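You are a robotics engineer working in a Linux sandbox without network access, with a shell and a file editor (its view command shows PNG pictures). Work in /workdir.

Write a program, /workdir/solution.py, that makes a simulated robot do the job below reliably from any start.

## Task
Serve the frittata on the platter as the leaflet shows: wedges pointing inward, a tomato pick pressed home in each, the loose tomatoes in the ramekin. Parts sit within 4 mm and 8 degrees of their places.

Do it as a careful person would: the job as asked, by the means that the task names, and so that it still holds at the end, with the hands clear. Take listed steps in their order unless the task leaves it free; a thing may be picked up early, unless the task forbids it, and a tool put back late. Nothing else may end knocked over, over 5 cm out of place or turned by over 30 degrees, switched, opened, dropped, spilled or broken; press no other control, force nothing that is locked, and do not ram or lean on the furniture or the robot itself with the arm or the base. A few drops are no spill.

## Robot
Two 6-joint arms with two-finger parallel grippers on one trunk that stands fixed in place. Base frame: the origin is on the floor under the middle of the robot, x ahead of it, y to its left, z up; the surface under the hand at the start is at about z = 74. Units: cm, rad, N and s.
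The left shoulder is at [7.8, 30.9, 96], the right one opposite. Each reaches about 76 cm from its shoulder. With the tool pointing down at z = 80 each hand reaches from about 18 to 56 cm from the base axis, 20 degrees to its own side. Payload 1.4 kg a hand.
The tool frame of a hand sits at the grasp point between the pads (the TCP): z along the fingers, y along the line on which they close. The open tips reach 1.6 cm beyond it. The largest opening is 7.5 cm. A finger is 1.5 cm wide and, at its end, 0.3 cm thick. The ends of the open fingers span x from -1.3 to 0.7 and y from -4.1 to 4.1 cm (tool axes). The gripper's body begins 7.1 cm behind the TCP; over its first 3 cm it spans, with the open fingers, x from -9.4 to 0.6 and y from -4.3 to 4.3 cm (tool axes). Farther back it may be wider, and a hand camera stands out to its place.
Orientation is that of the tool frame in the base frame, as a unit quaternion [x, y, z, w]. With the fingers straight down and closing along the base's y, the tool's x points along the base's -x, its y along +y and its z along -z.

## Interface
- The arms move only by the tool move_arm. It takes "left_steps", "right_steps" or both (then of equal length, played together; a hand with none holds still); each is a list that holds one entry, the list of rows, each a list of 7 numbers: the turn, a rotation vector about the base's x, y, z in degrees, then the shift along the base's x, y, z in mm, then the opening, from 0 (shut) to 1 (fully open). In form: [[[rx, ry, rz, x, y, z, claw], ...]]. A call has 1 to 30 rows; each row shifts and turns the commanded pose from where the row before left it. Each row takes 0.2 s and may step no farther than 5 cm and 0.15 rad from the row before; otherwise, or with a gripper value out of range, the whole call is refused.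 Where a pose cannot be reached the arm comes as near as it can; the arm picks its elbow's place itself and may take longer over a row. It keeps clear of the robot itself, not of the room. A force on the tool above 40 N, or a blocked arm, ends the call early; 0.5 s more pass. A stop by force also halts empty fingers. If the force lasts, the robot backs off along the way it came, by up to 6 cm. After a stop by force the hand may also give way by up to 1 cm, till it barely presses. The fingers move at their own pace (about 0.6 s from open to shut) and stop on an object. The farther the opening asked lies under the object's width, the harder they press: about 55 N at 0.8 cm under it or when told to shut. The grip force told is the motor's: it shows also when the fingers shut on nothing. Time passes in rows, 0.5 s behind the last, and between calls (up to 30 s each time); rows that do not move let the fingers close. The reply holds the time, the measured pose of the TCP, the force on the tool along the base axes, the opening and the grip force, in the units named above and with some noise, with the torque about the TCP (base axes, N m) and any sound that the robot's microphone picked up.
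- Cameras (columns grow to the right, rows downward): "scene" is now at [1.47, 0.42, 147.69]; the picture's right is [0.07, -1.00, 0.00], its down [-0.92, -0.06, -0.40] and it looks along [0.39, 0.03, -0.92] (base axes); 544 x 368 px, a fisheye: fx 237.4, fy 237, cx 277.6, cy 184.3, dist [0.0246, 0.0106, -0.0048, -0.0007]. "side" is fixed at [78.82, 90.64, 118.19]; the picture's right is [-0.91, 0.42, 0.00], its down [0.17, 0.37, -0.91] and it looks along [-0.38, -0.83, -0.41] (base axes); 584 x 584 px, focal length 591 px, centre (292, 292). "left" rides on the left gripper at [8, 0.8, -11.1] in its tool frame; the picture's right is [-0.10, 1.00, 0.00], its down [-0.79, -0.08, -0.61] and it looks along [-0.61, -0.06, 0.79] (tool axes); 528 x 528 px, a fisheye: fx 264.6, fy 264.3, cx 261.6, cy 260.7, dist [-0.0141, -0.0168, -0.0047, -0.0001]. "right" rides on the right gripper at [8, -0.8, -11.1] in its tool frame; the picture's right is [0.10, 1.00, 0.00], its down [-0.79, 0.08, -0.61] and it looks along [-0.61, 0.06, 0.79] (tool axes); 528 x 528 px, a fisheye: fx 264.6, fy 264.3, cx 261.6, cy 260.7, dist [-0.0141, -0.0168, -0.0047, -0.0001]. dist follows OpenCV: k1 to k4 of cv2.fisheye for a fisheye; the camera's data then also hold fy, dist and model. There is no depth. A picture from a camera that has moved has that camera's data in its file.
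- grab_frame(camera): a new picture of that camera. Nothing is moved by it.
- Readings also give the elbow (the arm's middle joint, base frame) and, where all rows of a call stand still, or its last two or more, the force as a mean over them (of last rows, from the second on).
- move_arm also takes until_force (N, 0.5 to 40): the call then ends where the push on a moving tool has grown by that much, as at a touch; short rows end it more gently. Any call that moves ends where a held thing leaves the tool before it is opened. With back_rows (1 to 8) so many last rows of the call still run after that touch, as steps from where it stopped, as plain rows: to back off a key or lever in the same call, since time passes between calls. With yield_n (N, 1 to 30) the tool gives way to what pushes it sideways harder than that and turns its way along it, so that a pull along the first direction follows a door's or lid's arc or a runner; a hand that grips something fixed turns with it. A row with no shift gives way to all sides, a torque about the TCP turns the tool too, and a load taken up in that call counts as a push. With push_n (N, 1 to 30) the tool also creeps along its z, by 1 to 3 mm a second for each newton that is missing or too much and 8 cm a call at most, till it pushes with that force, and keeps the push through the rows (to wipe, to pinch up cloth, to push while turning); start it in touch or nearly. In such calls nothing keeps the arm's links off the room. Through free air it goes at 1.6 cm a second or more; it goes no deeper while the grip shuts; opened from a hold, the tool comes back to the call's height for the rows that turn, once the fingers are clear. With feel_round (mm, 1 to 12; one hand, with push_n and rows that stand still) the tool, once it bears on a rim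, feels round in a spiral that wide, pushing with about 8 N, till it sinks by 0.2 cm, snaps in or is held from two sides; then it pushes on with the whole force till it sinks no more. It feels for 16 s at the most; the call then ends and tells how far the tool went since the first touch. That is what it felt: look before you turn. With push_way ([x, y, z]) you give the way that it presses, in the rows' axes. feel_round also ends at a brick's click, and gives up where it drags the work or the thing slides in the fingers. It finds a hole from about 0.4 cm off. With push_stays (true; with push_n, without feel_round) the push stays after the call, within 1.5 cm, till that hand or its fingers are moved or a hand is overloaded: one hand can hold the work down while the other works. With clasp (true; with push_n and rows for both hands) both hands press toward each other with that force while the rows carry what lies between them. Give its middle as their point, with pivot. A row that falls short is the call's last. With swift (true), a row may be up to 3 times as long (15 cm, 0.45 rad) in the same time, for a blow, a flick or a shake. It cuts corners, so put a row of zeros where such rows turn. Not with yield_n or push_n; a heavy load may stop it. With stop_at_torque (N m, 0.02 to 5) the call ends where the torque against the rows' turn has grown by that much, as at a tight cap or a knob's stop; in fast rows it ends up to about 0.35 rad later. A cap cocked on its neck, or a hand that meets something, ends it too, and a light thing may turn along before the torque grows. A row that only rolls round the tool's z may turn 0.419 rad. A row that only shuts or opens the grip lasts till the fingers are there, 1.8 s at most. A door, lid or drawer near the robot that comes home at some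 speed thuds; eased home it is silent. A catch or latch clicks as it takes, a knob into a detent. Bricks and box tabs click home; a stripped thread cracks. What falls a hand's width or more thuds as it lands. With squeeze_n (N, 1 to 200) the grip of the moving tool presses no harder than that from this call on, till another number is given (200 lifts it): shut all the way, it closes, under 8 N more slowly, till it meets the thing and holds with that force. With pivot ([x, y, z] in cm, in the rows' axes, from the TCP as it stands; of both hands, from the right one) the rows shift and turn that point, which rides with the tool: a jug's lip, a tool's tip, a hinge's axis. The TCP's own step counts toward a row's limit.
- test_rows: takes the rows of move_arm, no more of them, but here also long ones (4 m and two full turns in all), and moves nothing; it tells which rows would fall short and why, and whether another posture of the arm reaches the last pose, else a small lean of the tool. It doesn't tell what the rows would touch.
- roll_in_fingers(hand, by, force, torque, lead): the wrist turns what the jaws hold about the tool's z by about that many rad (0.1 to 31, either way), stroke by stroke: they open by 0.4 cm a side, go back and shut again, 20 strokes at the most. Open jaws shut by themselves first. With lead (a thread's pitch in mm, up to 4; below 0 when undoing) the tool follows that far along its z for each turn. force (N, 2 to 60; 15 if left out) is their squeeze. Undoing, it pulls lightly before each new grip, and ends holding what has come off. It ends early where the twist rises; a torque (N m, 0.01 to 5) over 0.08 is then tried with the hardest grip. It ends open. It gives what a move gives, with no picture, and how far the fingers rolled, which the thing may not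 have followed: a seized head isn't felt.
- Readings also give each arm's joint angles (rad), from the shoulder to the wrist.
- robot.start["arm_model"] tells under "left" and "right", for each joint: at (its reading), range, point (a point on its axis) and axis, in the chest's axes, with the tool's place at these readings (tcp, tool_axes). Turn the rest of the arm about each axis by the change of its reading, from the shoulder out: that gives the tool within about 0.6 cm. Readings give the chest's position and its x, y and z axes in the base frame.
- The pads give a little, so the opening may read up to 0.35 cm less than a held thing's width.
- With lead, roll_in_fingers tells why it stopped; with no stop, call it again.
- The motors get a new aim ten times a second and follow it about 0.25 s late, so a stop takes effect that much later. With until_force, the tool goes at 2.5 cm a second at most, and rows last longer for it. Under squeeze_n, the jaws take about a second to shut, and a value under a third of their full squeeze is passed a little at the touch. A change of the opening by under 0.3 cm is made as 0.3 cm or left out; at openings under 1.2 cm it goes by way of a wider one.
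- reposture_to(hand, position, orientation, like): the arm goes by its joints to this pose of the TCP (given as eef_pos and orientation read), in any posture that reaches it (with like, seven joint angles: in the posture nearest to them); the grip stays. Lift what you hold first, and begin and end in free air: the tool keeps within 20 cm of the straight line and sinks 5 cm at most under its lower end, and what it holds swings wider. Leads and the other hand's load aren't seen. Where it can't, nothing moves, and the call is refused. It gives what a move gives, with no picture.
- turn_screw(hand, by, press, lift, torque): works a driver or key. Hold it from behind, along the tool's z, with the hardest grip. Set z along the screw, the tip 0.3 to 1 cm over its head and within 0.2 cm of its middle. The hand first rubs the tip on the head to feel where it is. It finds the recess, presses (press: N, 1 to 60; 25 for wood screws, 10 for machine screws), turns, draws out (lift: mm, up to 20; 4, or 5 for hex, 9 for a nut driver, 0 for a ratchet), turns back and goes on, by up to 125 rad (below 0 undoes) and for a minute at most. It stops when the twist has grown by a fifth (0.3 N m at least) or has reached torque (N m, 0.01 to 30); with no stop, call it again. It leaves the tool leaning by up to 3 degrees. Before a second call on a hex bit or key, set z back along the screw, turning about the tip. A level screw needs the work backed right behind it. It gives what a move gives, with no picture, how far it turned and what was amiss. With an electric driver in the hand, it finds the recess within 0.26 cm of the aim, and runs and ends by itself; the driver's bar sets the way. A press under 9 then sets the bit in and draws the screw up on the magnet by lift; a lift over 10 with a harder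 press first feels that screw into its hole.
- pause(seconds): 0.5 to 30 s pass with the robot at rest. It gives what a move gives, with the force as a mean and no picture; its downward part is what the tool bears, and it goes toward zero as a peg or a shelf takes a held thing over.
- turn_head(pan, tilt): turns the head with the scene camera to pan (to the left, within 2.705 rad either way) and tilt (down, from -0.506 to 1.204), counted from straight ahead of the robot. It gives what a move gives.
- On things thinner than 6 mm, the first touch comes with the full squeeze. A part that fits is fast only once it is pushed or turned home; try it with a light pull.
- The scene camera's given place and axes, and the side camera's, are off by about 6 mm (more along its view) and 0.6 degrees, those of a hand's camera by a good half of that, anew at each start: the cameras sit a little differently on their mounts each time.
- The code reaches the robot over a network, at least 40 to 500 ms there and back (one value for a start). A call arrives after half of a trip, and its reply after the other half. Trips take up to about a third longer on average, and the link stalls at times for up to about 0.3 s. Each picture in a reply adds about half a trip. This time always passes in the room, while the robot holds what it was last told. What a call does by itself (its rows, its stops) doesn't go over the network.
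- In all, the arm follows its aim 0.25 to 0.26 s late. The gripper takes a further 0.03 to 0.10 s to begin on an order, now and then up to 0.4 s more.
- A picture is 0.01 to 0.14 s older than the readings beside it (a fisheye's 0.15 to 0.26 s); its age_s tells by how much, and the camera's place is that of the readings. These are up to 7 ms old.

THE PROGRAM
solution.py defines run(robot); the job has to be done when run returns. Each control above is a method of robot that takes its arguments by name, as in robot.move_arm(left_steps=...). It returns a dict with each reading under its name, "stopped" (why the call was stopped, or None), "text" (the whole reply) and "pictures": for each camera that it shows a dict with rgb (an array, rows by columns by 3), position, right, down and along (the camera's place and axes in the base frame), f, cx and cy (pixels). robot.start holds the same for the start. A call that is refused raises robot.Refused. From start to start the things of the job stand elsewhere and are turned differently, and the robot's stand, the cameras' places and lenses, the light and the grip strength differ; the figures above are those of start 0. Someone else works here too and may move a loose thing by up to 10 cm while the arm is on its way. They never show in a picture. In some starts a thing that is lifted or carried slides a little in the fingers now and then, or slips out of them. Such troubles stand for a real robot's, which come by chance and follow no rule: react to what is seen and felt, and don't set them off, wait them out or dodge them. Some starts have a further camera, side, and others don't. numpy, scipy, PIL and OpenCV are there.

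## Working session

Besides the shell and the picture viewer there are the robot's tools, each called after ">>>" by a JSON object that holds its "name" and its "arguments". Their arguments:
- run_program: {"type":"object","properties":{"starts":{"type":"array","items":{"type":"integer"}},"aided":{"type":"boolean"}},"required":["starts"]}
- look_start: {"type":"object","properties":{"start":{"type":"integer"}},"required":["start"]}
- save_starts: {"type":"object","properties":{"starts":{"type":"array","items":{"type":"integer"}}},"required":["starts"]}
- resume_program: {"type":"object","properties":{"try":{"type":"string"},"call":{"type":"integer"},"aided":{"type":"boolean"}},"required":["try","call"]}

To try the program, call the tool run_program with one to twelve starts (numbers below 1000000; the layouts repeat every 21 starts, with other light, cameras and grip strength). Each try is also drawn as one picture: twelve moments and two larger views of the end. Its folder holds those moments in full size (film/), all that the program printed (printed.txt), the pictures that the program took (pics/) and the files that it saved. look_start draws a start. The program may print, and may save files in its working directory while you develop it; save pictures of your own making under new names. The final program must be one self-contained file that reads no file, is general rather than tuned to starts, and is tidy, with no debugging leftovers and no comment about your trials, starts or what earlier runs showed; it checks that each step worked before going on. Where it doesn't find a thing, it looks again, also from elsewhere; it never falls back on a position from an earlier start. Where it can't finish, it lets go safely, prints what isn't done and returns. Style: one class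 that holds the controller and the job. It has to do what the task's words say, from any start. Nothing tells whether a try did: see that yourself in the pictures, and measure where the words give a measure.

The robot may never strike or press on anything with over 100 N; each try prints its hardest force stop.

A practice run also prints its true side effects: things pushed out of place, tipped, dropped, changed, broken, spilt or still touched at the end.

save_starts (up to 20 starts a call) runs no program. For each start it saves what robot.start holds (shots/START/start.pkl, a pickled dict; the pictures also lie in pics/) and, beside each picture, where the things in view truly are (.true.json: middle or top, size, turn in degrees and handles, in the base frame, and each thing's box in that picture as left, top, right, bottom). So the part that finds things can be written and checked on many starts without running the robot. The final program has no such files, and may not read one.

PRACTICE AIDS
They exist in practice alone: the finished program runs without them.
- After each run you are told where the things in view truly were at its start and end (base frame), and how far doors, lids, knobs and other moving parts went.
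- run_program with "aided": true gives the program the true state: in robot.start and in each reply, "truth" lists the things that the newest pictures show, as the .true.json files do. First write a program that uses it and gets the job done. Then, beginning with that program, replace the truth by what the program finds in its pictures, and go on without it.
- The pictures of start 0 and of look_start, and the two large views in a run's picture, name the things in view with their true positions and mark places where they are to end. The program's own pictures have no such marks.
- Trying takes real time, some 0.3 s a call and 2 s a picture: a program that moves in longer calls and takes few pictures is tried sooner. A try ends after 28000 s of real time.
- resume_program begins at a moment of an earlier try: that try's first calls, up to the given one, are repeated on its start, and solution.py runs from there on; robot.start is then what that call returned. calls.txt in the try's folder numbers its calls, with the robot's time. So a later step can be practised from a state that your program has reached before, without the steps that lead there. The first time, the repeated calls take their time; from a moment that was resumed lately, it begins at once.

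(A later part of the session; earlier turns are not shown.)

View /workdir/v/a.png

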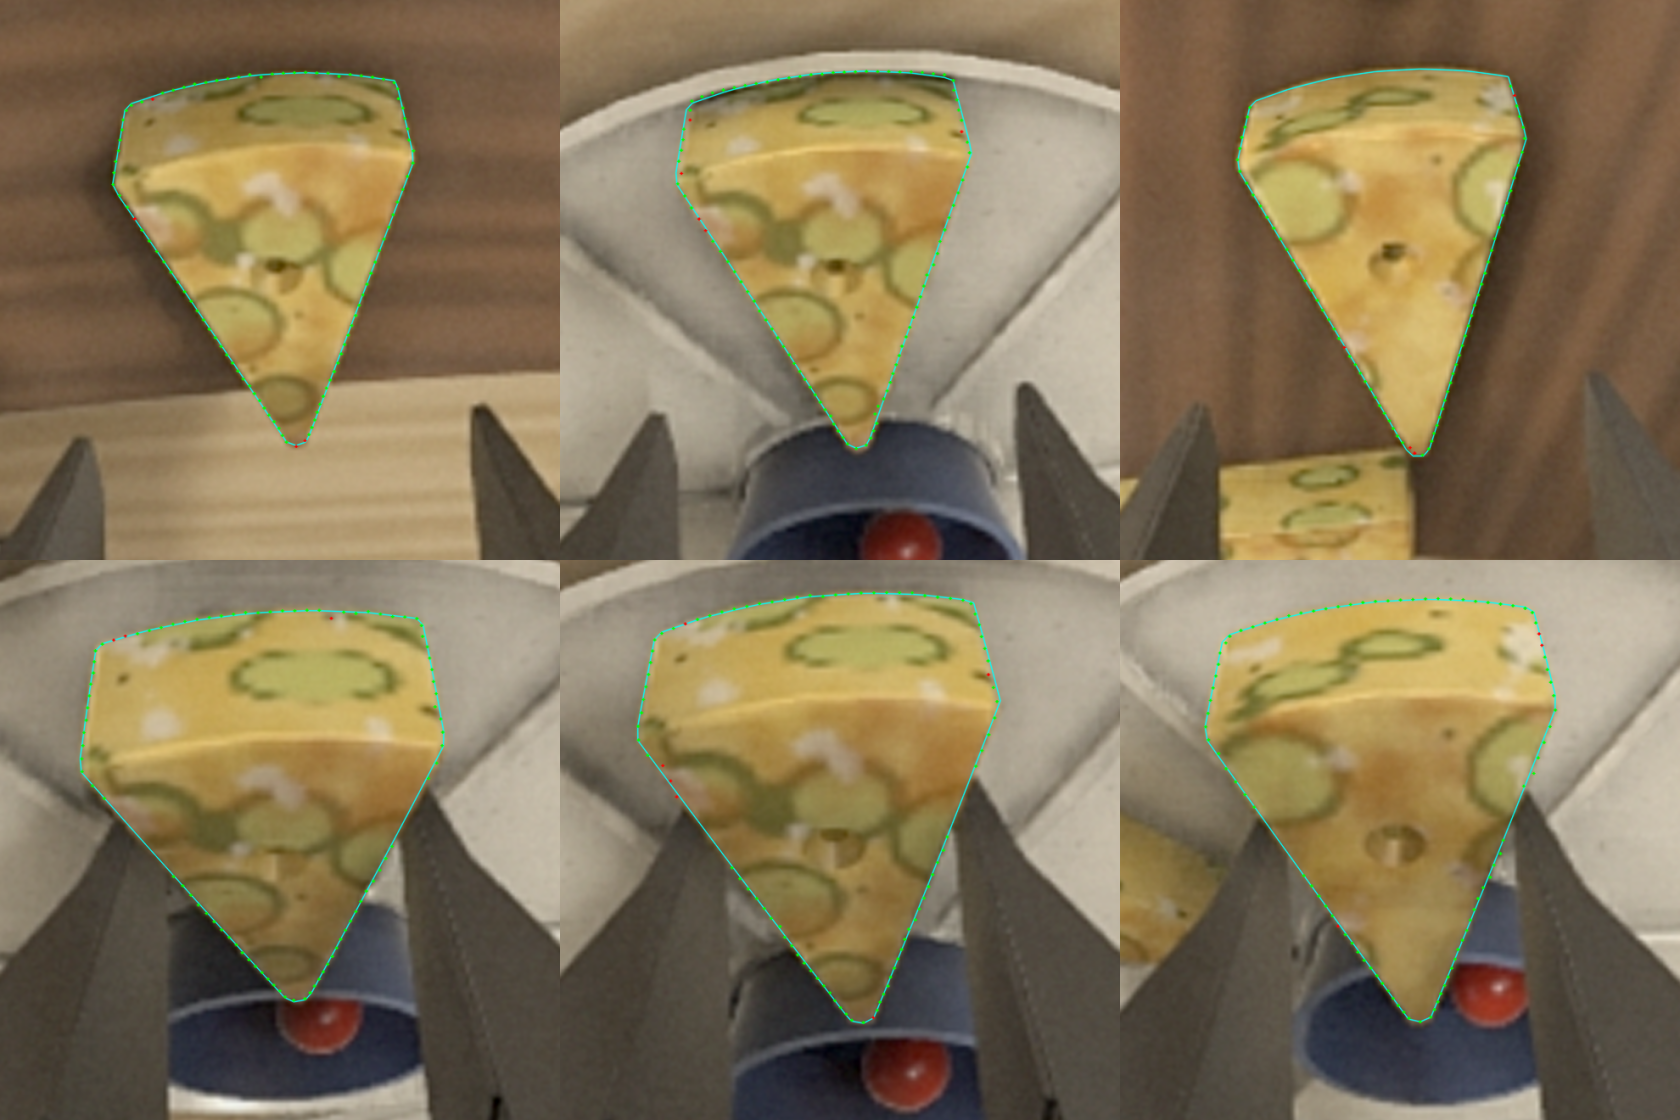

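```bash
cd /workdir && wc -l src/* && cat src/a_geometry.py src/b_views.py
```

```text
  366 src/a_geometry.py
  251 src/b_views.py
  228 src/b_wfind.py
   88 src/c_room.py
  329 src/d_plan.py
  186 src/e_motion.py
  101 src/f_look.py
  170 src/g_handle.py
  159 src/h_job.py
 1878 total
"""Serves the frittata as the leaflet shows it.

The hands' cameras survey the table, and the same pictures calibrate the arms. The ramekin, the
tomatoes, the wedges and the picks then go onto the platter in the leaflet's order. The far side of
the platter is out of reach, so both hands turn it by its rim like a turntable.
Lengths are in cm, angles in rad, forces in N; a pose is a 4 x 4 matrix in the base frame.
"""
import itertools
from collections import Counter
from types import SimpleNamespace as Record

import cv2
import numpy as np
from scipy import ndimage
from scipy.spatial import ConvexHull
from scipy.spatial.transform import Rotation

HANDS = ("left", "right")
TABLE = 74.0
UP = np.array([0.0, 0.0, 1.0])
DOWNWARD = np.diag([-1.0, 1.0, -1.0])
SECTOR = np.pi / 3
deg = np.radians


# ---------------------------------------------------------------- geometry

def norm(v):
    return np.linalg.norm(v, axis=-1)


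def unit(v):
    return np.asarray(v, float) / (norm(v)[..., None] + 1e-12)


def wrap(angle, period=2 * np.pi):
    return (angle + period / 2) % period - period / 2


def heading(v):
    return np.arctan2(v[..., 1], v[..., 0])


def polar(angle):
    return np.stack([np.cos(angle), np.sin(angle), np.zeros_like(angle)], -1)


def about(axis, angle):
    """Rotation matrices about one of the coordinate axes."""
    out = np.zeros(np.shape(angle) + (3, 3))
    i, j = (axis + 1) % 3, (axis + 2) % 3
    out[..., axis, axis] = 1
    out[..., i, i] = out[..., j, j] = np.cos(angle)
    out[..., j, i] = np.sin(angle)
    out[..., i, j] = -np.sin(angle)
    return out


def turn(vector):
    return Rotation.from_rotvec(vector).as_matrix()


def turn_between(a, b):
    """The least rotation that takes direction a to direction b."""
    return turn(unit(np.cross(a, b)) * np.arccos(np.clip(unit(a) @ unit(b), -1, 1)))


def pose(rotation, position):
    out = np.zeros(np.broadcast_shapes(np.shape(rotation)[:-2], np.shape(position)[:-1]) + (4, 4))
    out[..., :3, :3], out[..., :3, 3], out[..., 3, 3] = rotation, position, 1
    return out


def rot(frame):
    return frame[..., :3, :3]


def pos(frame):
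    return frame[..., :3, 3]


def inverse(frame):
    back = np.swapaxes(rot(frame), -1, -2)
    return pose(back, -(back @ frame[..., :3, 3:])[..., 0])


def apply(frame, points):
    """Points of a frame, given in its parent; many frames take a list of points each."""
    offset = pos(frame) if np.ndim(points) == 1 or frame.ndim == 2 else pos(frame)[..., None, :]
    return np.asarray(points, float) @ np.swapaxes(rot(frame), -1, -2) + offset


def shifted(frame, by):
    return pose(rot(frame), pos(frame) + by)


def nudged(frame, twist):
    """The frame turned about its origin by twist[:3] and shifted by twist[3:]."""
    return pose(turn(twist[:3]) @ rot(frame), pos(frame) + twist[3:])


def twist_to(a, b):
    return np.r_[Rotation.from_matrix(rot(b) @ rot(a).T).as_rotvec(), pos(b) - pos(a)]


def placed(rotation, local, point):
    """Poses with these rotations that bring their own point `local` to `point`."""
    return pose(rotation, point - (rotation @ np.asarray(local, float)[..., None])[..., 0])


def grid(*axes):
    return [a.ravel() for a in np.meshgrid(*axes, indexing="ij")]


def tool_rotation(yaw, bank, tilt):
    """Fingers down; tilt leans them away from the camera, bank lifts one finger over the other."""
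    return about(2, yaw) @ about(0, bank) @ about(1, -np.asarray(tilt)) @ DOWNWARD


def eased(count):
    t = np.arange(1, count + 1) / count
    return 1 - (1 - t) ** 2 * (1 + 2 * t)


# ---------------------------------------------------------------- arms

STIFFNESS = np.array([80.0, 80.0, 80.0, 10.0, 10.0, 10.0])
FULL_GAP = 7.5
# How an arm departs from its readings: joint offsets, sag per N m, play, the camera's seat, the base's place.
FLAW_MEAN = np.r_[0, -5, -3, -10, 0, 0, 0, 0.85, -0.15, 6, 0, 7, -3.9, -1.5, 0, -2, -2.1, -3.9, [0] * 9] / 1e3
FLAW_SPREAD = np.r_[8, 8, 8, 35, 30, 30, 0.1, 0.5, 0.6, 3, 8, 5, [1] * 6, [5] * 3, [300] * 3, [3000] * 3] / 1e3
# How far a joint trails its command, in mrad: constant, friction, load, friction under load.
LAG_MEAN = np.array([[0, 6, 0, 0], [-2, 9, -0.4, 2.4], [-3, 11, 0, 1.5], [0, 17, 0, 3], [0, 17, 0, 0], [0, 14, 0, 0]])
LAG_SPREAD = np.array([2, 3, 0.3, 0.4] * 6)


def read_arm(start, hand):
    """The arm's dimensions and limits: a turntable, three parallel joints, a side joint and a roll."""
    model, used = start["arm_model"][hand], [0, 1, 3, 4, 5, 6]
    chest = np.round(start["chest position"], 1)
    point, axis, at = (np.array(model[key], float)[used] for key in ("point", "axis", "at"))
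    point += chest
    tool, outward = np.array(model["tool_axes"]).T, np.cross(axis[1], UP)
    sign = np.sign([axis[0, 2], 1, 1, 1, axis[4] @ outward, -axis[5] @ tool[:, 2]])
    forearm = point[3] - point[2]
    bend = at[1] + at[2] - np.arctan2(forearm @ outward, forearm[2])
    zero = np.array([0, 0, bend, -bend, np.pi / 2, 0])
    reach = np.linalg.lstsq(np.c_[axis[4], -axis[5]], point[5] - point[4], rcond=None)[0][0]
    wrist = point[4] + reach * axis[4]
    limits = (np.array(model["range"])[used] - zero[:, None]) * sign[:, None]
    arm = Record(name=hand, base=np.r_[point[0, :2], point[1, 2]], flaws=FLAW_MEAN, slack=np.zeros(6),
                 low=limits.min(1), high=limits.max(1),
                 links=[(point[1] - point[0]) @ outward, norm(point[2] - point[1]), norm(forearm), norm(wrist - point[3])],
                 tcp=(np.array(model["tcp"]) + chest - wrist) @ tool)
    # Whatever the flaws are, together they leave the fingertips within millimetres of their reading at the start.
    q = (at - zero) * sign
    lever = 100 * jacobian(arm, q)[:3]
    drift = np.hstack([lever, lever * joint_loads(arm, q), np.zeros((3, 12)), np.eye(3)])
    arm.flaws = arm.flaw_mean = np.r_[FLAW_MEAN[:24], -drift @ FLAW_MEAN]
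    arm.flaw_hold = np.diag(FLAW_SPREAD ** -2) + drift.T @ drift / 0.3 ** 2
    return arm


def skeleton(arm, q):
    """Shoulder, elbow, end of the forearm, wrist and the tool's pose."""
    outward, pitch = polar(q[..., 0]), np.cumsum(q[..., 1:4], -1)
    joints = [arm.base + arm.flaws[24:] + arm.links[0] * outward]
    for i in range(3):
        along = np.sin(pitch[..., i, None]) * outward + np.cos(pitch[..., i, None]) * UP
        joints.append(joints[-1] + arm.links[i + 1] * along)
    rotation = (about(2, q[..., 0]) @ about(1, pitch[..., 2] - np.pi) @ about(0, q[..., 4])
                @ about(2, q[..., 5]) @ DOWNWARD)
    return (*joints, pose(rotation, joints[-1] + rotation @ arm.tcp))


def tool_pose(arm, q):
    return skeleton(arm, q)[-1]


def joint_angles(arm, tool):
    wrist = pos(tool) - rot(tool) @ arm.tcp - arm.base - arm.flaws[24:]
    yaw = heading(wrist)
    m = about(2, -yaw) @ rot(tool) @ DOWNWARD
    pitch = np.arctan2(m[..., 0, 2], m[..., 2, 2]) + np.pi
    offset, upper, fore, link = arm.links
    x = norm(wrist[..., :2]) - offset - link * np.sin(pitch)
    z = wrist[..., 2] - link * np.cos(pitch)
    elbow = np.arccos(np.clip((x * x + z * z - upper ** 2 - fore ** 2) / (2 * upper * fore), -1, 1))
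    shoulder = np.arctan2(x, z) - np.arctan2(fore * np.sin(elbow), upper + fore * np.cos(elbow))
    return np.stack([yaw, shoulder, elbow, pitch - shoulder - elbow, -np.arcsin(np.clip(m[..., 1, 2], -1, 1)),
                     np.arctan2(m[..., 1, 0], m[..., 1, 1])], -1)


def read_angles(arm, tool):
    """The joint angles that belong to a pose as the robot reports it."""
    return joint_angles(arm, shifted(tool, arm.flaws[24:]))


def joint_room(arm, q):
    """How far the joints are from their stops and the elbow from being stretched; below 0 is too near."""
    return np.minimum(np.minimum(q - arm.low, arm.high - q).min(-1) - 0.09, q[..., 2] - 0.28)


def joint_loads(arm, q):
    """The torque of gravity on each joint, in N m."""
    shoulder, elbow, end, wrist, tool = skeleton(arm, q)
    centres = np.array([(shoulder + elbow) / 2, (elbow + end) / 2, (end + wrist) / 2, wrist + rot(tool) @ [0.3, 0, 5.5]])
    weights = np.outer([1.3, 1.0, 0.45, 0.9], -0.0981 * UP)
    across = polar(q[0] + np.pi / 2)
    side = about(2, q[0]) @ about(1, q[1:4].sum() - np.pi)[:, 0]
    hinges = [(shoulder, across, 0), (elbow, across, 1), (end, across, 2), (wrist, side, 3), (wrist, -tool[:3, 2], 3)]
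    return np.array([0] + [np.cross(centres[i:] - at, weights[i:]).sum(0) @ axis for at, axis, i in hinges])


def joint_flaws(flaws, loads, way):
    """True joint angles less their readings."""
    return flaws[:6] + flaws[6:12] * loads + flaws[12:18] * way


def jacobian(arm, q, point=(0, 0, 0)):
    """Per joint: the shift of a point of the tool in m, then the tool's turn in its own axes."""
    here, there = tool_pose(arm, q), tool_pose(arm, q + 1e-4 * np.eye(6))
    shift = (apply(there, point) - apply(here, point)) / 100
    return np.hstack([shift, Rotation.from_matrix(rot(here).T @ rot(there)).as_rotvec()]).T * 1e4


def lag_terms(arm, q, way):
    """What the trailing of the joints is linear in: their friction, and an offset of the commanded pose."""
    loads, terms = joint_loads(arm, q), np.zeros((6, 30))
    for j in range(6):
        terms[j, 4 * j:4 * j + 4] = 1, way[j], loads[j], way[j] * abs(loads[j])
    jac = jacobian(arm, q)
    terms[:, 24:] = np.linalg.solve(jac.T @ jac + 1e-4 * np.eye(6), jac.T)
    return terms


# ---------------------------------------------------------------- shapes

def ring(radius, z, count=32):
    return radius * polar(np.arange(count) * 2 * np.pi / count) + z * UP


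def convex(points, tint=None, radius=None, hollow=False):
    """A convex part; one with a tint is looked for in pictures, one with a radius is a ball."""
    points = np.asarray(points, float)
    middle = points.mean(0)
    return Record(points=points, tint=tint, radius=radius, hollow=hollow, middle=middle, size=norm(points - middle).max(),
                  planes=np.unique(ConvexHull(points).equations.round(4), axis=0))


def ball(radius, tint=None, z=0.0):
    rings = [ring(radius * np.cos(a), z + radius * np.sin(a), 10) for a in deg([-75, -45, -15, 15, 45, 75])]
    return convex(np.vstack(rings), tint, radius)


def prism(corners, bottom, top, tint=None):
    return convex([[x, y, z] for z in (bottom, top) for x, y in corners], tint)


def dish(low_radius, bottom, high_radius, top, tint, count):
    return convex(np.vstack([ring(low_radius, bottom, count), ring(high_radius, top, count)]), tint, hollow=True)


def slab(length, width, height, corner, tint):
    arcs = [(np.sign(np.cos(a)) * (length / 2 - corner) + corner * np.cos(a), np.sign(np.sin(a)) * (width / 2 - corner) + corner * np.sin(a))
            for a in deg(np.add.outer([0, 90, 180, 270], [1, 30, 60, 89]).ravel())]
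    return prism(arcs, 0, height, tint)


FLOOR = 0.8
WEDGE_PLACE = 9.08
WEDGE_OUTLINE = ([(-4.25, 0.24), (-4.4, 0.1), (-4.4, -0.1), (-4.25, -0.24)]
                 + [(9.5 * np.cos(a) - 5.1, 9.5 * np.sin(a)) for a in deg(np.linspace(-15.6, 15.6, 7))])
HOLE = np.array([1.35, 0.0, 1.3])
PICK_TIP = np.array([0.0, 0.0, -3.85])
PICK_SEAT = HOLE + 1.85 * UP
SHAPES = {
    "platter": [dish(13.87, 0.2, 14.71, 1.66, "white", 120), dish(3.72, FLOOR, 3.72, 1.3, None, 32)],
    "board": [slab(23.6, 22.6, 1.2, 2.0, "brown")],
    "holder": [slab(8.8, 15.0, 2.5, 0.6, "brown")],
    "tray": [slab(4.8, 21.8, 0.6, 1.6, "white")],
    "ramekin": [dish(3.48, 0.07, 4.31, 3.35, "blue", 48)],
    "tomato": [ball(1.18, "red")],
    "wedge": [prism(WEDGE_OUTLINE, -1.25, 1.27, "egg")],
    "pick": [ball(1.18, "red"), prism(ring(1.33, 0)[:, :2], -1.82, -1.28, "green"),
             convex(np.vstack([ring(0.14, 3.3, 6), ring(0.14, -2.9, 6), PICK_TIP])), ball(0.35, z=3.37)],
}
# Hollow things as lines in their section (radius, height, radius, height, half thickness).
SECTIONS = {"platter": [(0, 0.4, 13.5, 0.4, 0.35), (13.8, 0.3, 14.35, 1.2, 0.38), (3.88, 0.4, 3.88, 1.0, 0.2)],
            "ramekin": [(0, 0.2, 3.2, 0.2, 0.2), (3.2, 0.2, 4.1, 3.2, 0.2)]}

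# A finger from its tip backward: z, front edge, back edge, thickness.
FINGER = np.array([[1.6, 0.55, 0.0, 0.3], [0.9, 0.62, -0.7, 0.38], [0.0, 0.7, -1.7, 0.5], [-0.8, 0.75, -2.55, 0.7],
                   [-2.0, 0.8, -3.9, 1.25], [-3.5, 0.9, -5.5, 1.95], [-5.0, 1.0, -8.5, 2.6], [-6.5, 1.0, -9.0, 2.6]])
FINGER_PARTS = [(side, convex([[x, side * y, z] for z, front, back, thick in rows for x in (front, back) for y in (0, thick)]))
                for side in (1, -1) for rows in (FINGER[:4], FINGER[3:6], FINGER[5:] * [1, 1, 0.6, 1])]
PALM_PARTS = [prism([(-9.4, -4.5), (-9.4, 4.5), (0.9, 4.5), (0.9, -4.5)], -10, -6.5), prism(ring(3.2, 0, 12)[:, :2] - [4.4, 0], -20, -8)]


def hand_spheres():
    """The hand as rows of x, y, z, radius, and the side to which each one moves as the fingers open."""
    rows = []
    for z in np.r_[1.6:-1:-0.5, -1.5:-7:-1.0]:
        front, back, thick = (np.interp(-z, -FINGER[:, 0], FINGER[:, i]) for i in (1, 2, 3))
        for x in np.linspace(back, front, 2 + int((front - back) / (0.8 if z > -1 else 1.5))):
            rows += [(x, side * y, z, 0 if z > -1 else 0.15, side) for side in (1, -1) for y in (0, thick)]
    rows += [(x, y, z, 1.2, 0) for x, y, z in zip(*grid(np.linspace(-8.4, -0.2, 6), np.linspace(-3.5, 3.5, 5), [-7.4, -9.3]))]
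    rows += [(-4.4, 0, z, 3.6, 0) for z in (-11.5, -14, -16.5)] + [(x, 0, -12, 1.2, 0) for x in (0, 2, 4, 6)]
    return np.array(rows + [(8.9, y, -12, 1.7, 0) for y in (-0.8, 0.8)])


HAND = hand_spheres()


def hand_points(tool, gap):
    return apply(tool, HAND[:, :3] + np.multiply.outer(np.multiply.outer(gap, HAND[:, 4] / 2), [0, 1, 0]))


def true_angles(arm, reading=None, way=None):
    reading, way = (arm.reading, arm.way) if reading is None else (reading, way)
    return reading + joint_flaws(arm.flaws, joint_loads(arm, reading), way) + arm.slack


def true_pose(arm):
    return tool_pose(arm, true_angles(arm))


def hand_parts(tool, gap):
    fingers = [(part, tool @ pose(np.eye(3), [0, side * gap / 2, 0])) for side, part in FINGER_PARTS]
    return fingers + [(part, tool) for part in PALM_PARTS]


def link_spheres(arm, q):
    """Centres and radii of spheres that fill the arm's links."""
    shoulder, elbow, end, wrist, _ = skeleton(arm, q)
    spans = [(shoulder, elbow, (0.4, 0.6, 0.8, 1.0), 5.0), (elbow, end, (0.2, 0.4, 0.6, 0.8), 4.8), (end, wrist, (0, 0.6), 4.2)]
    return (np.stack([a + t * (b - a) for a, b, steps, _ in spans for t in steps], -2),
            np.array([radius for _, _, steps, radius in spans for _ in steps]))


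def arm_spheres(arm, q):
    """A coarse hull of a whole arm, to keep the two arms apart."""
    links, radii = link_spheres(arm, q)
    hand = [[-4.4, 0, -14], [-4.2, 0, -7], [-1, 0, -1], [7, 0, -12]]
< truncated lines 356-359 >
...ance_to(thing, points):
    """Signed distance from points to a thing, good up to a few cm."""
    local = apply(inverse(thing.pose), points)
    if thing.kind in SECTIONS:
        flat, out = np.c_[norm(local[:, :2]), local[:, 2]], []
        for r0, z0, r1, z1, thick in SECTIONS[thing.kind]:
            offset, span = flat - [r0, z0], np.array([r1 - r0, z1 - z0])
            out.append(norm(offset - np.outer(np.clip(offset @ span / (span @ span), 0, 1), span)) - thick)
        if thing.kind == "platter":
            aside = flat[:, 0] * np.sin(wrap(heading(local), SECTOR))
            out.append(norm(np.c_[aside, flat[:, 0] - np.clip(flat[:, 0], 4, 14), np.maximum(flat[:, 1] - 0.95, 0)]) - 0.25)
        return np.min(out, 0)
    return np.min([norm(local - part.middle) - part.radius if part.radius
                   else (local @ part.planes[:, :3].T + part.planes[:, 3]).max(1) for part in SHAPES[thing.kind]], 0)


def parts_of(things):
    return [(part, thing.pose) for thing in things for part in SHAPES[thing.kind]]



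# ---------------------------------------------------------------- pictures

# A pixel is described by how yellow, how red and how bright it is; a tint is a direction in that space.
TINTS = {"red": (0, 1, 0), "egg": (1, -1.5, 0), "green": (0.4, -1, 0), "blue": (-1, 0, 0), "white": (-1, 0, 0),
         "brown": (0, 4, -0.1)}
# By how much a tint must exceed the table's to count at all, and to count in full.
RAMPS = {"red": (0.3, 0.6), "egg": (0.08, 0.25), "green": (0.04, 0.14), "blue": (0.4, 0.65), "white": (0.06, 0.18),
         "brown": (0.05, 0.3)}
LENS_CIRCLE = 272
JOINT_SLACK = 0.002


def camera_pose(picture):
    axes = np.array([picture[key] for key in ("right", "down", "along")]).T
    return pose(Rotation.from_matrix(axes).as_matrix(), picture["position"])


def make_view(picture, arm, other):
    """A picture of a hand's camera, with its colours, its place and how far the robot lets it see."""
    red, green, blue = cv2.split(np.log(cv2.GaussianBlur(picture["rgb"].astype(np.float32), (0, 0), 0.7) + 4))
    view = Record(arm=arm, rgb=picture["rgb"], colour=cv2.merge([(red + green) / 2 - blue, red - green, (red + green + blue) / 3]),
                  focal=np.array([picture["f"], picture["fy"]]), centre=np.array([picture["cx"], picture["cy"]]),
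                  dist=picture["dist"], reading=read_angles(arm, camera_pose(picture) @ inverse(arm.seat)),
                  way=arm.way, slack=np.zeros(6))
    view.loads = joint_loads(arm, view.reading)
    view.tool, view.eye = mounted(view, arm.flaws)
    height, width = view.rgb.shape[:2]
    pixels = np.stack(np.meshgrid(np.arange(1, width, 2.0), np.arange(1, height, 2.0)), -1)
    rays = rays_of(view, pixels.reshape(-1, 2))
    depth = np.where(norm(pixels - view.centre).ravel() < LENS_CIRCLE, np.inf, 0)
    for part, frame in hand_parts(view.tool, arm.gap):
        depth = np.minimum(depth, entry(part, frame, pos(view.eye), rays, 0.2))
    for spheres in (arm_spheres(other, true_angles(other)), link_spheres(arm, view.reading)):
        for centre, radius in zip(*spheres):
            depth = np.minimum(depth, ball_entry(centre - pos(view.eye), radius + 0.5, rays))
    view.depth = np.pad(depth.reshape(pixels.shape[:2])[2:-2, 2:-2], 2).astype(np.float32)
    return view


def mounted(view, flaws):
    """The poses of the tool and of the camera, had the arm these flaws."""
    tool = tool_pose(view.arm, view.reading + joint_flaws(flaws, view.loads, view.way) + view.slack)
    tool = shifted(tool, flaws[24:] - view.arm.flaws[24:])
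    return tool, tool @ view.arm.seat @ pose(turn(flaws[18:21]), flaws[21:24])


def lens(view, angle):
    return 1 + np.polyval([*view.dist[::-1], 0], angle ** 2)


def project(view, points):
    local = (points - pos(view.eye)) @ rot(view.eye)
    aside = norm(local[..., :2]) + 1e-9
    angle = np.arctan2(aside, local[..., 2])
    return local[..., :2] * (angle * lens(view, np.minimum(angle, 1.2)) / aside)[..., None] * view.focal + view.centre


def rays_of(view, pixels):
    flat = (pixels - view.centre) / view.focal
    angle = bent = norm(flat)
    for _ in range(4):
        angle = bent / lens(view, np.minimum(angle, 1.2))
    return np.c_[unit(flat) * np.sin(angle)[:, None], np.cos(angle)] @ rot(view.eye).T


def sample(image, pixels, mode=cv2.INTER_LINEAR):
    """The image's values at any array of pixels."""
    count = pixels.size // 2
    rows = np.resize((pixels - 0.5).astype(np.float32), (count // 512 + 1, 512, 2))
    values = cv2.remap(image, rows, None, mode, borderMode=cv2.BORDER_REPLICATE)
    return values.reshape(-1, *image.shape[2:])[:count].reshape(pixels.shape[:-1] + image.shape[2:]).astype(np.float32)


def ball_entry(centre, radius, rays):
    along = rays @ centre
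    inside = radius ** 2 - centre @ centre + along ** 2
    return np.where((inside > 0) & (along > 0), along - np.sqrt(np.abs(inside)), np.inf)


def entry(part, frame, eye, rays, pad=0.0):
    """How far rays from the eye go until they enter the part."""
    eye, rays = apply(inverse(frame), eye), rays @ rot(frame)
    if part.radius:
        return ball_entry(part.middle - eye, part.radius + pad, rays)
    out = np.full(len(rays), np.inf)
    aside = part.middle - eye
    near = norm(np.cross(rays, aside)) < part.size + pad + 0.5
    slope = rays[near] @ part.planes[:, :3].T + 1e-9
    cut = -(part.planes[:, :3] @ eye + part.planes[:, 3] - pad) / slope
    first, last = np.where(slope < 0, cut, 0).max(1, initial=0), np.where(slope > 0, cut, np.inf).min(1, initial=np.inf)
    through_opening = part.hollow & (np.abs(eye[2] + first * rays[near, 2] - part.points[:, 2].max() - pad) < 0.01)
    out[near] = np.where(first < last, np.where(through_opening, last, first), np.inf)
    return out


def in_sight(view, points, blockers=()):
    """The pixels of points, and which of the points neither the robot nor a blocking part hides."""
    pixels, away = project(view, points), points - pos(view.eye)
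    seen = sample(view.depth, pixels / 2, cv2.INTER_NEAREST) > norm(away)
    for part, frame in blockers:
        if seen.any():
            seen[seen] = entry(part, frame, pos(view.eye), unit(away[seen]), 0.03) > norm(away[seen])
    return pixels, seen


def outline(part, eye):
    """Points on the part's silhouette as seen from the eye, with their tangents."""
    count = int(np.clip(14 * part.size + 20, 36, 130))
    ahead = unit(part.middle - eye)
    right = unit(np.cross(ahead, [0.3, 0.5, 0.8]))
    down = np.cross(ahead, right)
    if part.radius:
        sine, circle = min(part.radius / norm(part.middle - eye), 1), ring(1, 0, count)[:, :2]
        return (part.middle + part.radius * (np.sqrt(1 - sine ** 2) * circle @ [right, down] - sine * ahead),
                circle @ [down, -right])
    away = part.points - eye
    flat = away @ np.c_[right, down] / np.maximum(away @ ahead, 0.01)[:, None]
    corners = part.points[cv2.convexHull(flat.astype(np.float32), returnPoints=False)[:, 0]]
    sides = np.roll(corners, -1, 0) - corners
    ends = np.r_[0, np.cumsum(norm(unit(corners + sides - eye) - unit(corners - eye)))]
    spots = (np.arange(count) + 0.5) / count * ends[-1]
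    k = np.searchsorted(ends, spots) - 1
    return corners[k] + sides[k] * ((spots - ends[k]) / np.diff(ends)[k])[:, None], unit(sides[k])


def peaks(responses, steps):
    """Where each row has its maximum, between samples, and how high that is."""
    i, rows = np.clip(responses.argmax(1), 1, len(steps) - 2), np.arange(len(responses))
    before, top, after = responses[rows, i - 1], responses[rows, i], responses[rows, i + 1]
    return steps[i] + np.clip((before - after) / np.minimum(2 * (before - 2 * top + after), -1e-9), -1, 1) * (steps[1] - steps[0]), top


def shade(view, tint, pixels):
    """How strongly pixels show a tint, with no heed to shades that lie far beyond its range."""
    low, high = RAMPS[tint]
    return np.clip((sample(view.colour, pixels) - view.arm.table) @ TINTS[tint], 2 * low - high, 2 * high - low)


def find_edges(view, tint, pixels, normals, width):
    """Along each normal: the offset at which the tint ends, and how sharply it does."""
    steps = np.arange(-2.5 * width - 2, 2.5 * width + 2.01, 0.5)
    lines = pixels[:, None] + steps[:, None] * normals[:, None]
    lines = lines + np.array([-1, 0, 1])[:, None, None, None] * (normals[:, None, ::-1] * [1, -1])
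    shades, rgb = shade(view, tint, lines).mean(0), sample(view.rgb, lines).mean(0)
    drop = np.pad(shades[:, :-6] - shades[:, 6:], ((0, 0), (3, 3)))
    rough, strength = peaks(drop * np.exp(-0.5 * (steps / (1.5 * width)) ** 2), steps)
    change = np.pad(norm(rgb[:, :-4] - rgb[:, 4:]), ((0, 0), (2, 2)))
    return peaks(change * np.exp(-0.5 * ((steps - rough[:, None]) / 1.5) ** 2), steps)[0], strength


def best_shift(view, pieces, reach):
    """The shift in the picture, within reach, that lays the pieces of an outline best on the edges of their tints."""
    shifts = np.stack(grid(*[np.arange(-reach, reach + 1, 2.0)] * 2), -1)
    drop = np.hstack([shade(view, tint, pixels + shifts[:, None] - 3 * normals) - shade(view, tint, pixels + shifts[:, None] + 3 * normals)
                      for _, pixels, normals, tint in pieces])
    return shifts[np.argmax(np.clip(drop, -0.3, 0.3).mean(1) - 0.03 * (norm(shifts) / reach) ** 2)]


def trace(view, thing, width, others=(), reach=0):
    """The visible outline of a thing: its own points, where the picture shows them, the normals, the contrast."""
    eye, own = apply(inverse(thing.pose), pos(view.eye)), [part for part in SHAPES[thing.kind] if part.tint]
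    pieces = []
    for part in own:
        points, tangents = outline(part, eye)
        spot = unit(apply(thing.pose, part.middle) - pos(view.eye))
        blockers = [(other, thing.pose) for other in own if other is not part]
        for other, frame in others:
            away = apply(frame, other.middle) - pos(view.eye)
            if norm(np.cross(away, spot)) < other.size + part.size * norm(away) / norm(part.middle - eye) + 0.5:
                blockers.append((other, frame))
        pixels, seen = in_sight(view, apply(thing.pose, points), blockers)
        normals = unit(project(view, apply(thing.pose, points + 0.02 * tangents)) - pixels)[:, ::-1] * [1, -1]
        normals *= np.sign((normals * (pixels - project(view, apply(thing.pose, part.middle)))).sum(1))[:, None]
        if seen.any():
            pieces.append((points[seen], pixels[seen], normals[seen], part.tint))
    if sum(len(piece[0]) for piece in pieces) < 10:
        return None
    points, pixels, normals = (np.concatenate([piece[i] for piece in pieces]) for i in range(3))
    shift = best_shift(view, pieces, reach) if reach else 0
    offsets, strength = np.hstack([find_edges(view, tint, at + shift, out, width) for _, at, out, tint in pieces])
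    return Record(view=view, thing=thing, points=points, pixels=pixels + shift + offsets[:, None] * normals,
                  normals=normals, strength=strength)


def misses(sighting):
    """By how many pixels the outline misses the edges, and how that changes as its points move."""
    points = apply(sighting.thing.pose, sighting.points)
    errors = ((project(sighting.view, points + np.vstack([[0, 0, 0], 1e-3 * np.eye(3)])[:, None]) - sighting.pixels) * sighting.normals).sum(-1)
    return errors[0], points, (errors[1:] - errors[0]).T * 1e3


def on_edge(sighting):
    errors, _, slopes = misses(sighting)
    return (np.abs(errors) < 0.9 + 0.04 * norm(slopes)) & (sighting.strength > 0.08)


def adjust(views, things, widths, others=(), reach=0, arms=()):
    """Fits the poses of things to their outlines in the views; given arms, it fits their flaws as well.

    Each thing is held to thing.anchor with thing.hold, a weight matrix on its twist. It gets thing.due,
    the number of its outline's points in sight, thing.shown, those that lie on an edge, and their share, thing.match.
    """
    spans = [slice(6 * i, 6 * i + 6) for i in range(len(things))]
    first = 6 * len(things)
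    flaw_spans = {arm.name: np.arange(27) + first + 27 * i for i, arm in enumerate(arms)}
    slack_spans = [np.arange(6) + first + 27 * len(arms) + 6 * i for i in range(len(views) if arms else 0)]
    size = first + 27 * len(arms) + 6 * len(slack_spans)
    for width in widths:
        sightings = [(i, j, trace(view, thing, width, parts_of([t for t in [*things, *others] if t is not thing]), reach))
                     for i, view in enumerate(views) for j, thing in enumerate(things)]
        sightings = [entry for entry in sightings if entry[2]]
        for loose in (8, 3, 1.5, 1, 1) if reach else (2, 1, 1):
            normal, pull = 1e-6 * np.eye(size), np.zeros(size)
            for thing, span in zip(things, spans):
                normal[span, span] += thing.hold
                pull[span] -= thing.hold @ twist_to(thing.anchor, thing.pose)
            for arm in arms:
                span = flaw_spans[arm.name]
                normal[np.ix_(span, span)] += arm.flaw_hold
                pull[span] -= arm.flaw_hold @ (arm.flaws - arm.flaw_mean)
            levers = []
            for view, span in zip(views, slack_spans):
                normal[span, span] += JOINT_SLACK ** -2
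                pull[span] -= view.slack / JOINT_SLACK ** 2
                lever = np.array([twist_to(view.eye, mounted(view, view.arm.flaws + step)[1]) for step in 1e-5 * np.eye(27)]).T * 1e5
                levers.append(np.hstack([lever, lever[:, :6]]))
            for i, j, sighting in sightings:
                errors, points, slopes = misses(sighting)
                terms, index = np.hstack([np.cross(points - pos(things[j].pose), slopes), slopes]), np.r_[spans[j]]
                if arms:
                    terms = np.hstack([terms, -np.hstack([np.cross(points - pos(views[i].eye), slopes), slopes]) @ levers[i]])
                    index = np.r_[index, flaw_spans[views[i].arm.name], slack_spans[i]]
                weights = np.clip(sighting.strength / 0.15, 0, 1) / (1 + (errors / (0.6 * width * loose)) ** 2) / width ** 2
                normal[np.ix_(index, index)] += terms.T @ (terms * weights[:, None])
                pull[index] -= terms.T @ (weights * errors)
            step = np.linalg.solve(normal, pull)
            for thing, span in zip(things, spans):
                thing.pose = nudged(thing.pose, step[span])
            for arm in arms:
                arm.flaws = arm.flaws + step[flaw_spans[arm.name]]
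            for view, span in zip(views, slack_spans):
                view.slack = view.slack + step[span]
                view.tool, view.eye = mounted(view, view.arm.flaws)
        reach = 0
    for thing in things:
        hits = [on_edge(sighting) for _, _, sighting in sightings if sighting.thing is thing]
        thing.shown, thing.due = sum(hit.sum() for hit in hits), sum(len(hit) for hit in hits)
        thing.match = thing.shown / max(thing.due, 1)
    return sightings
```

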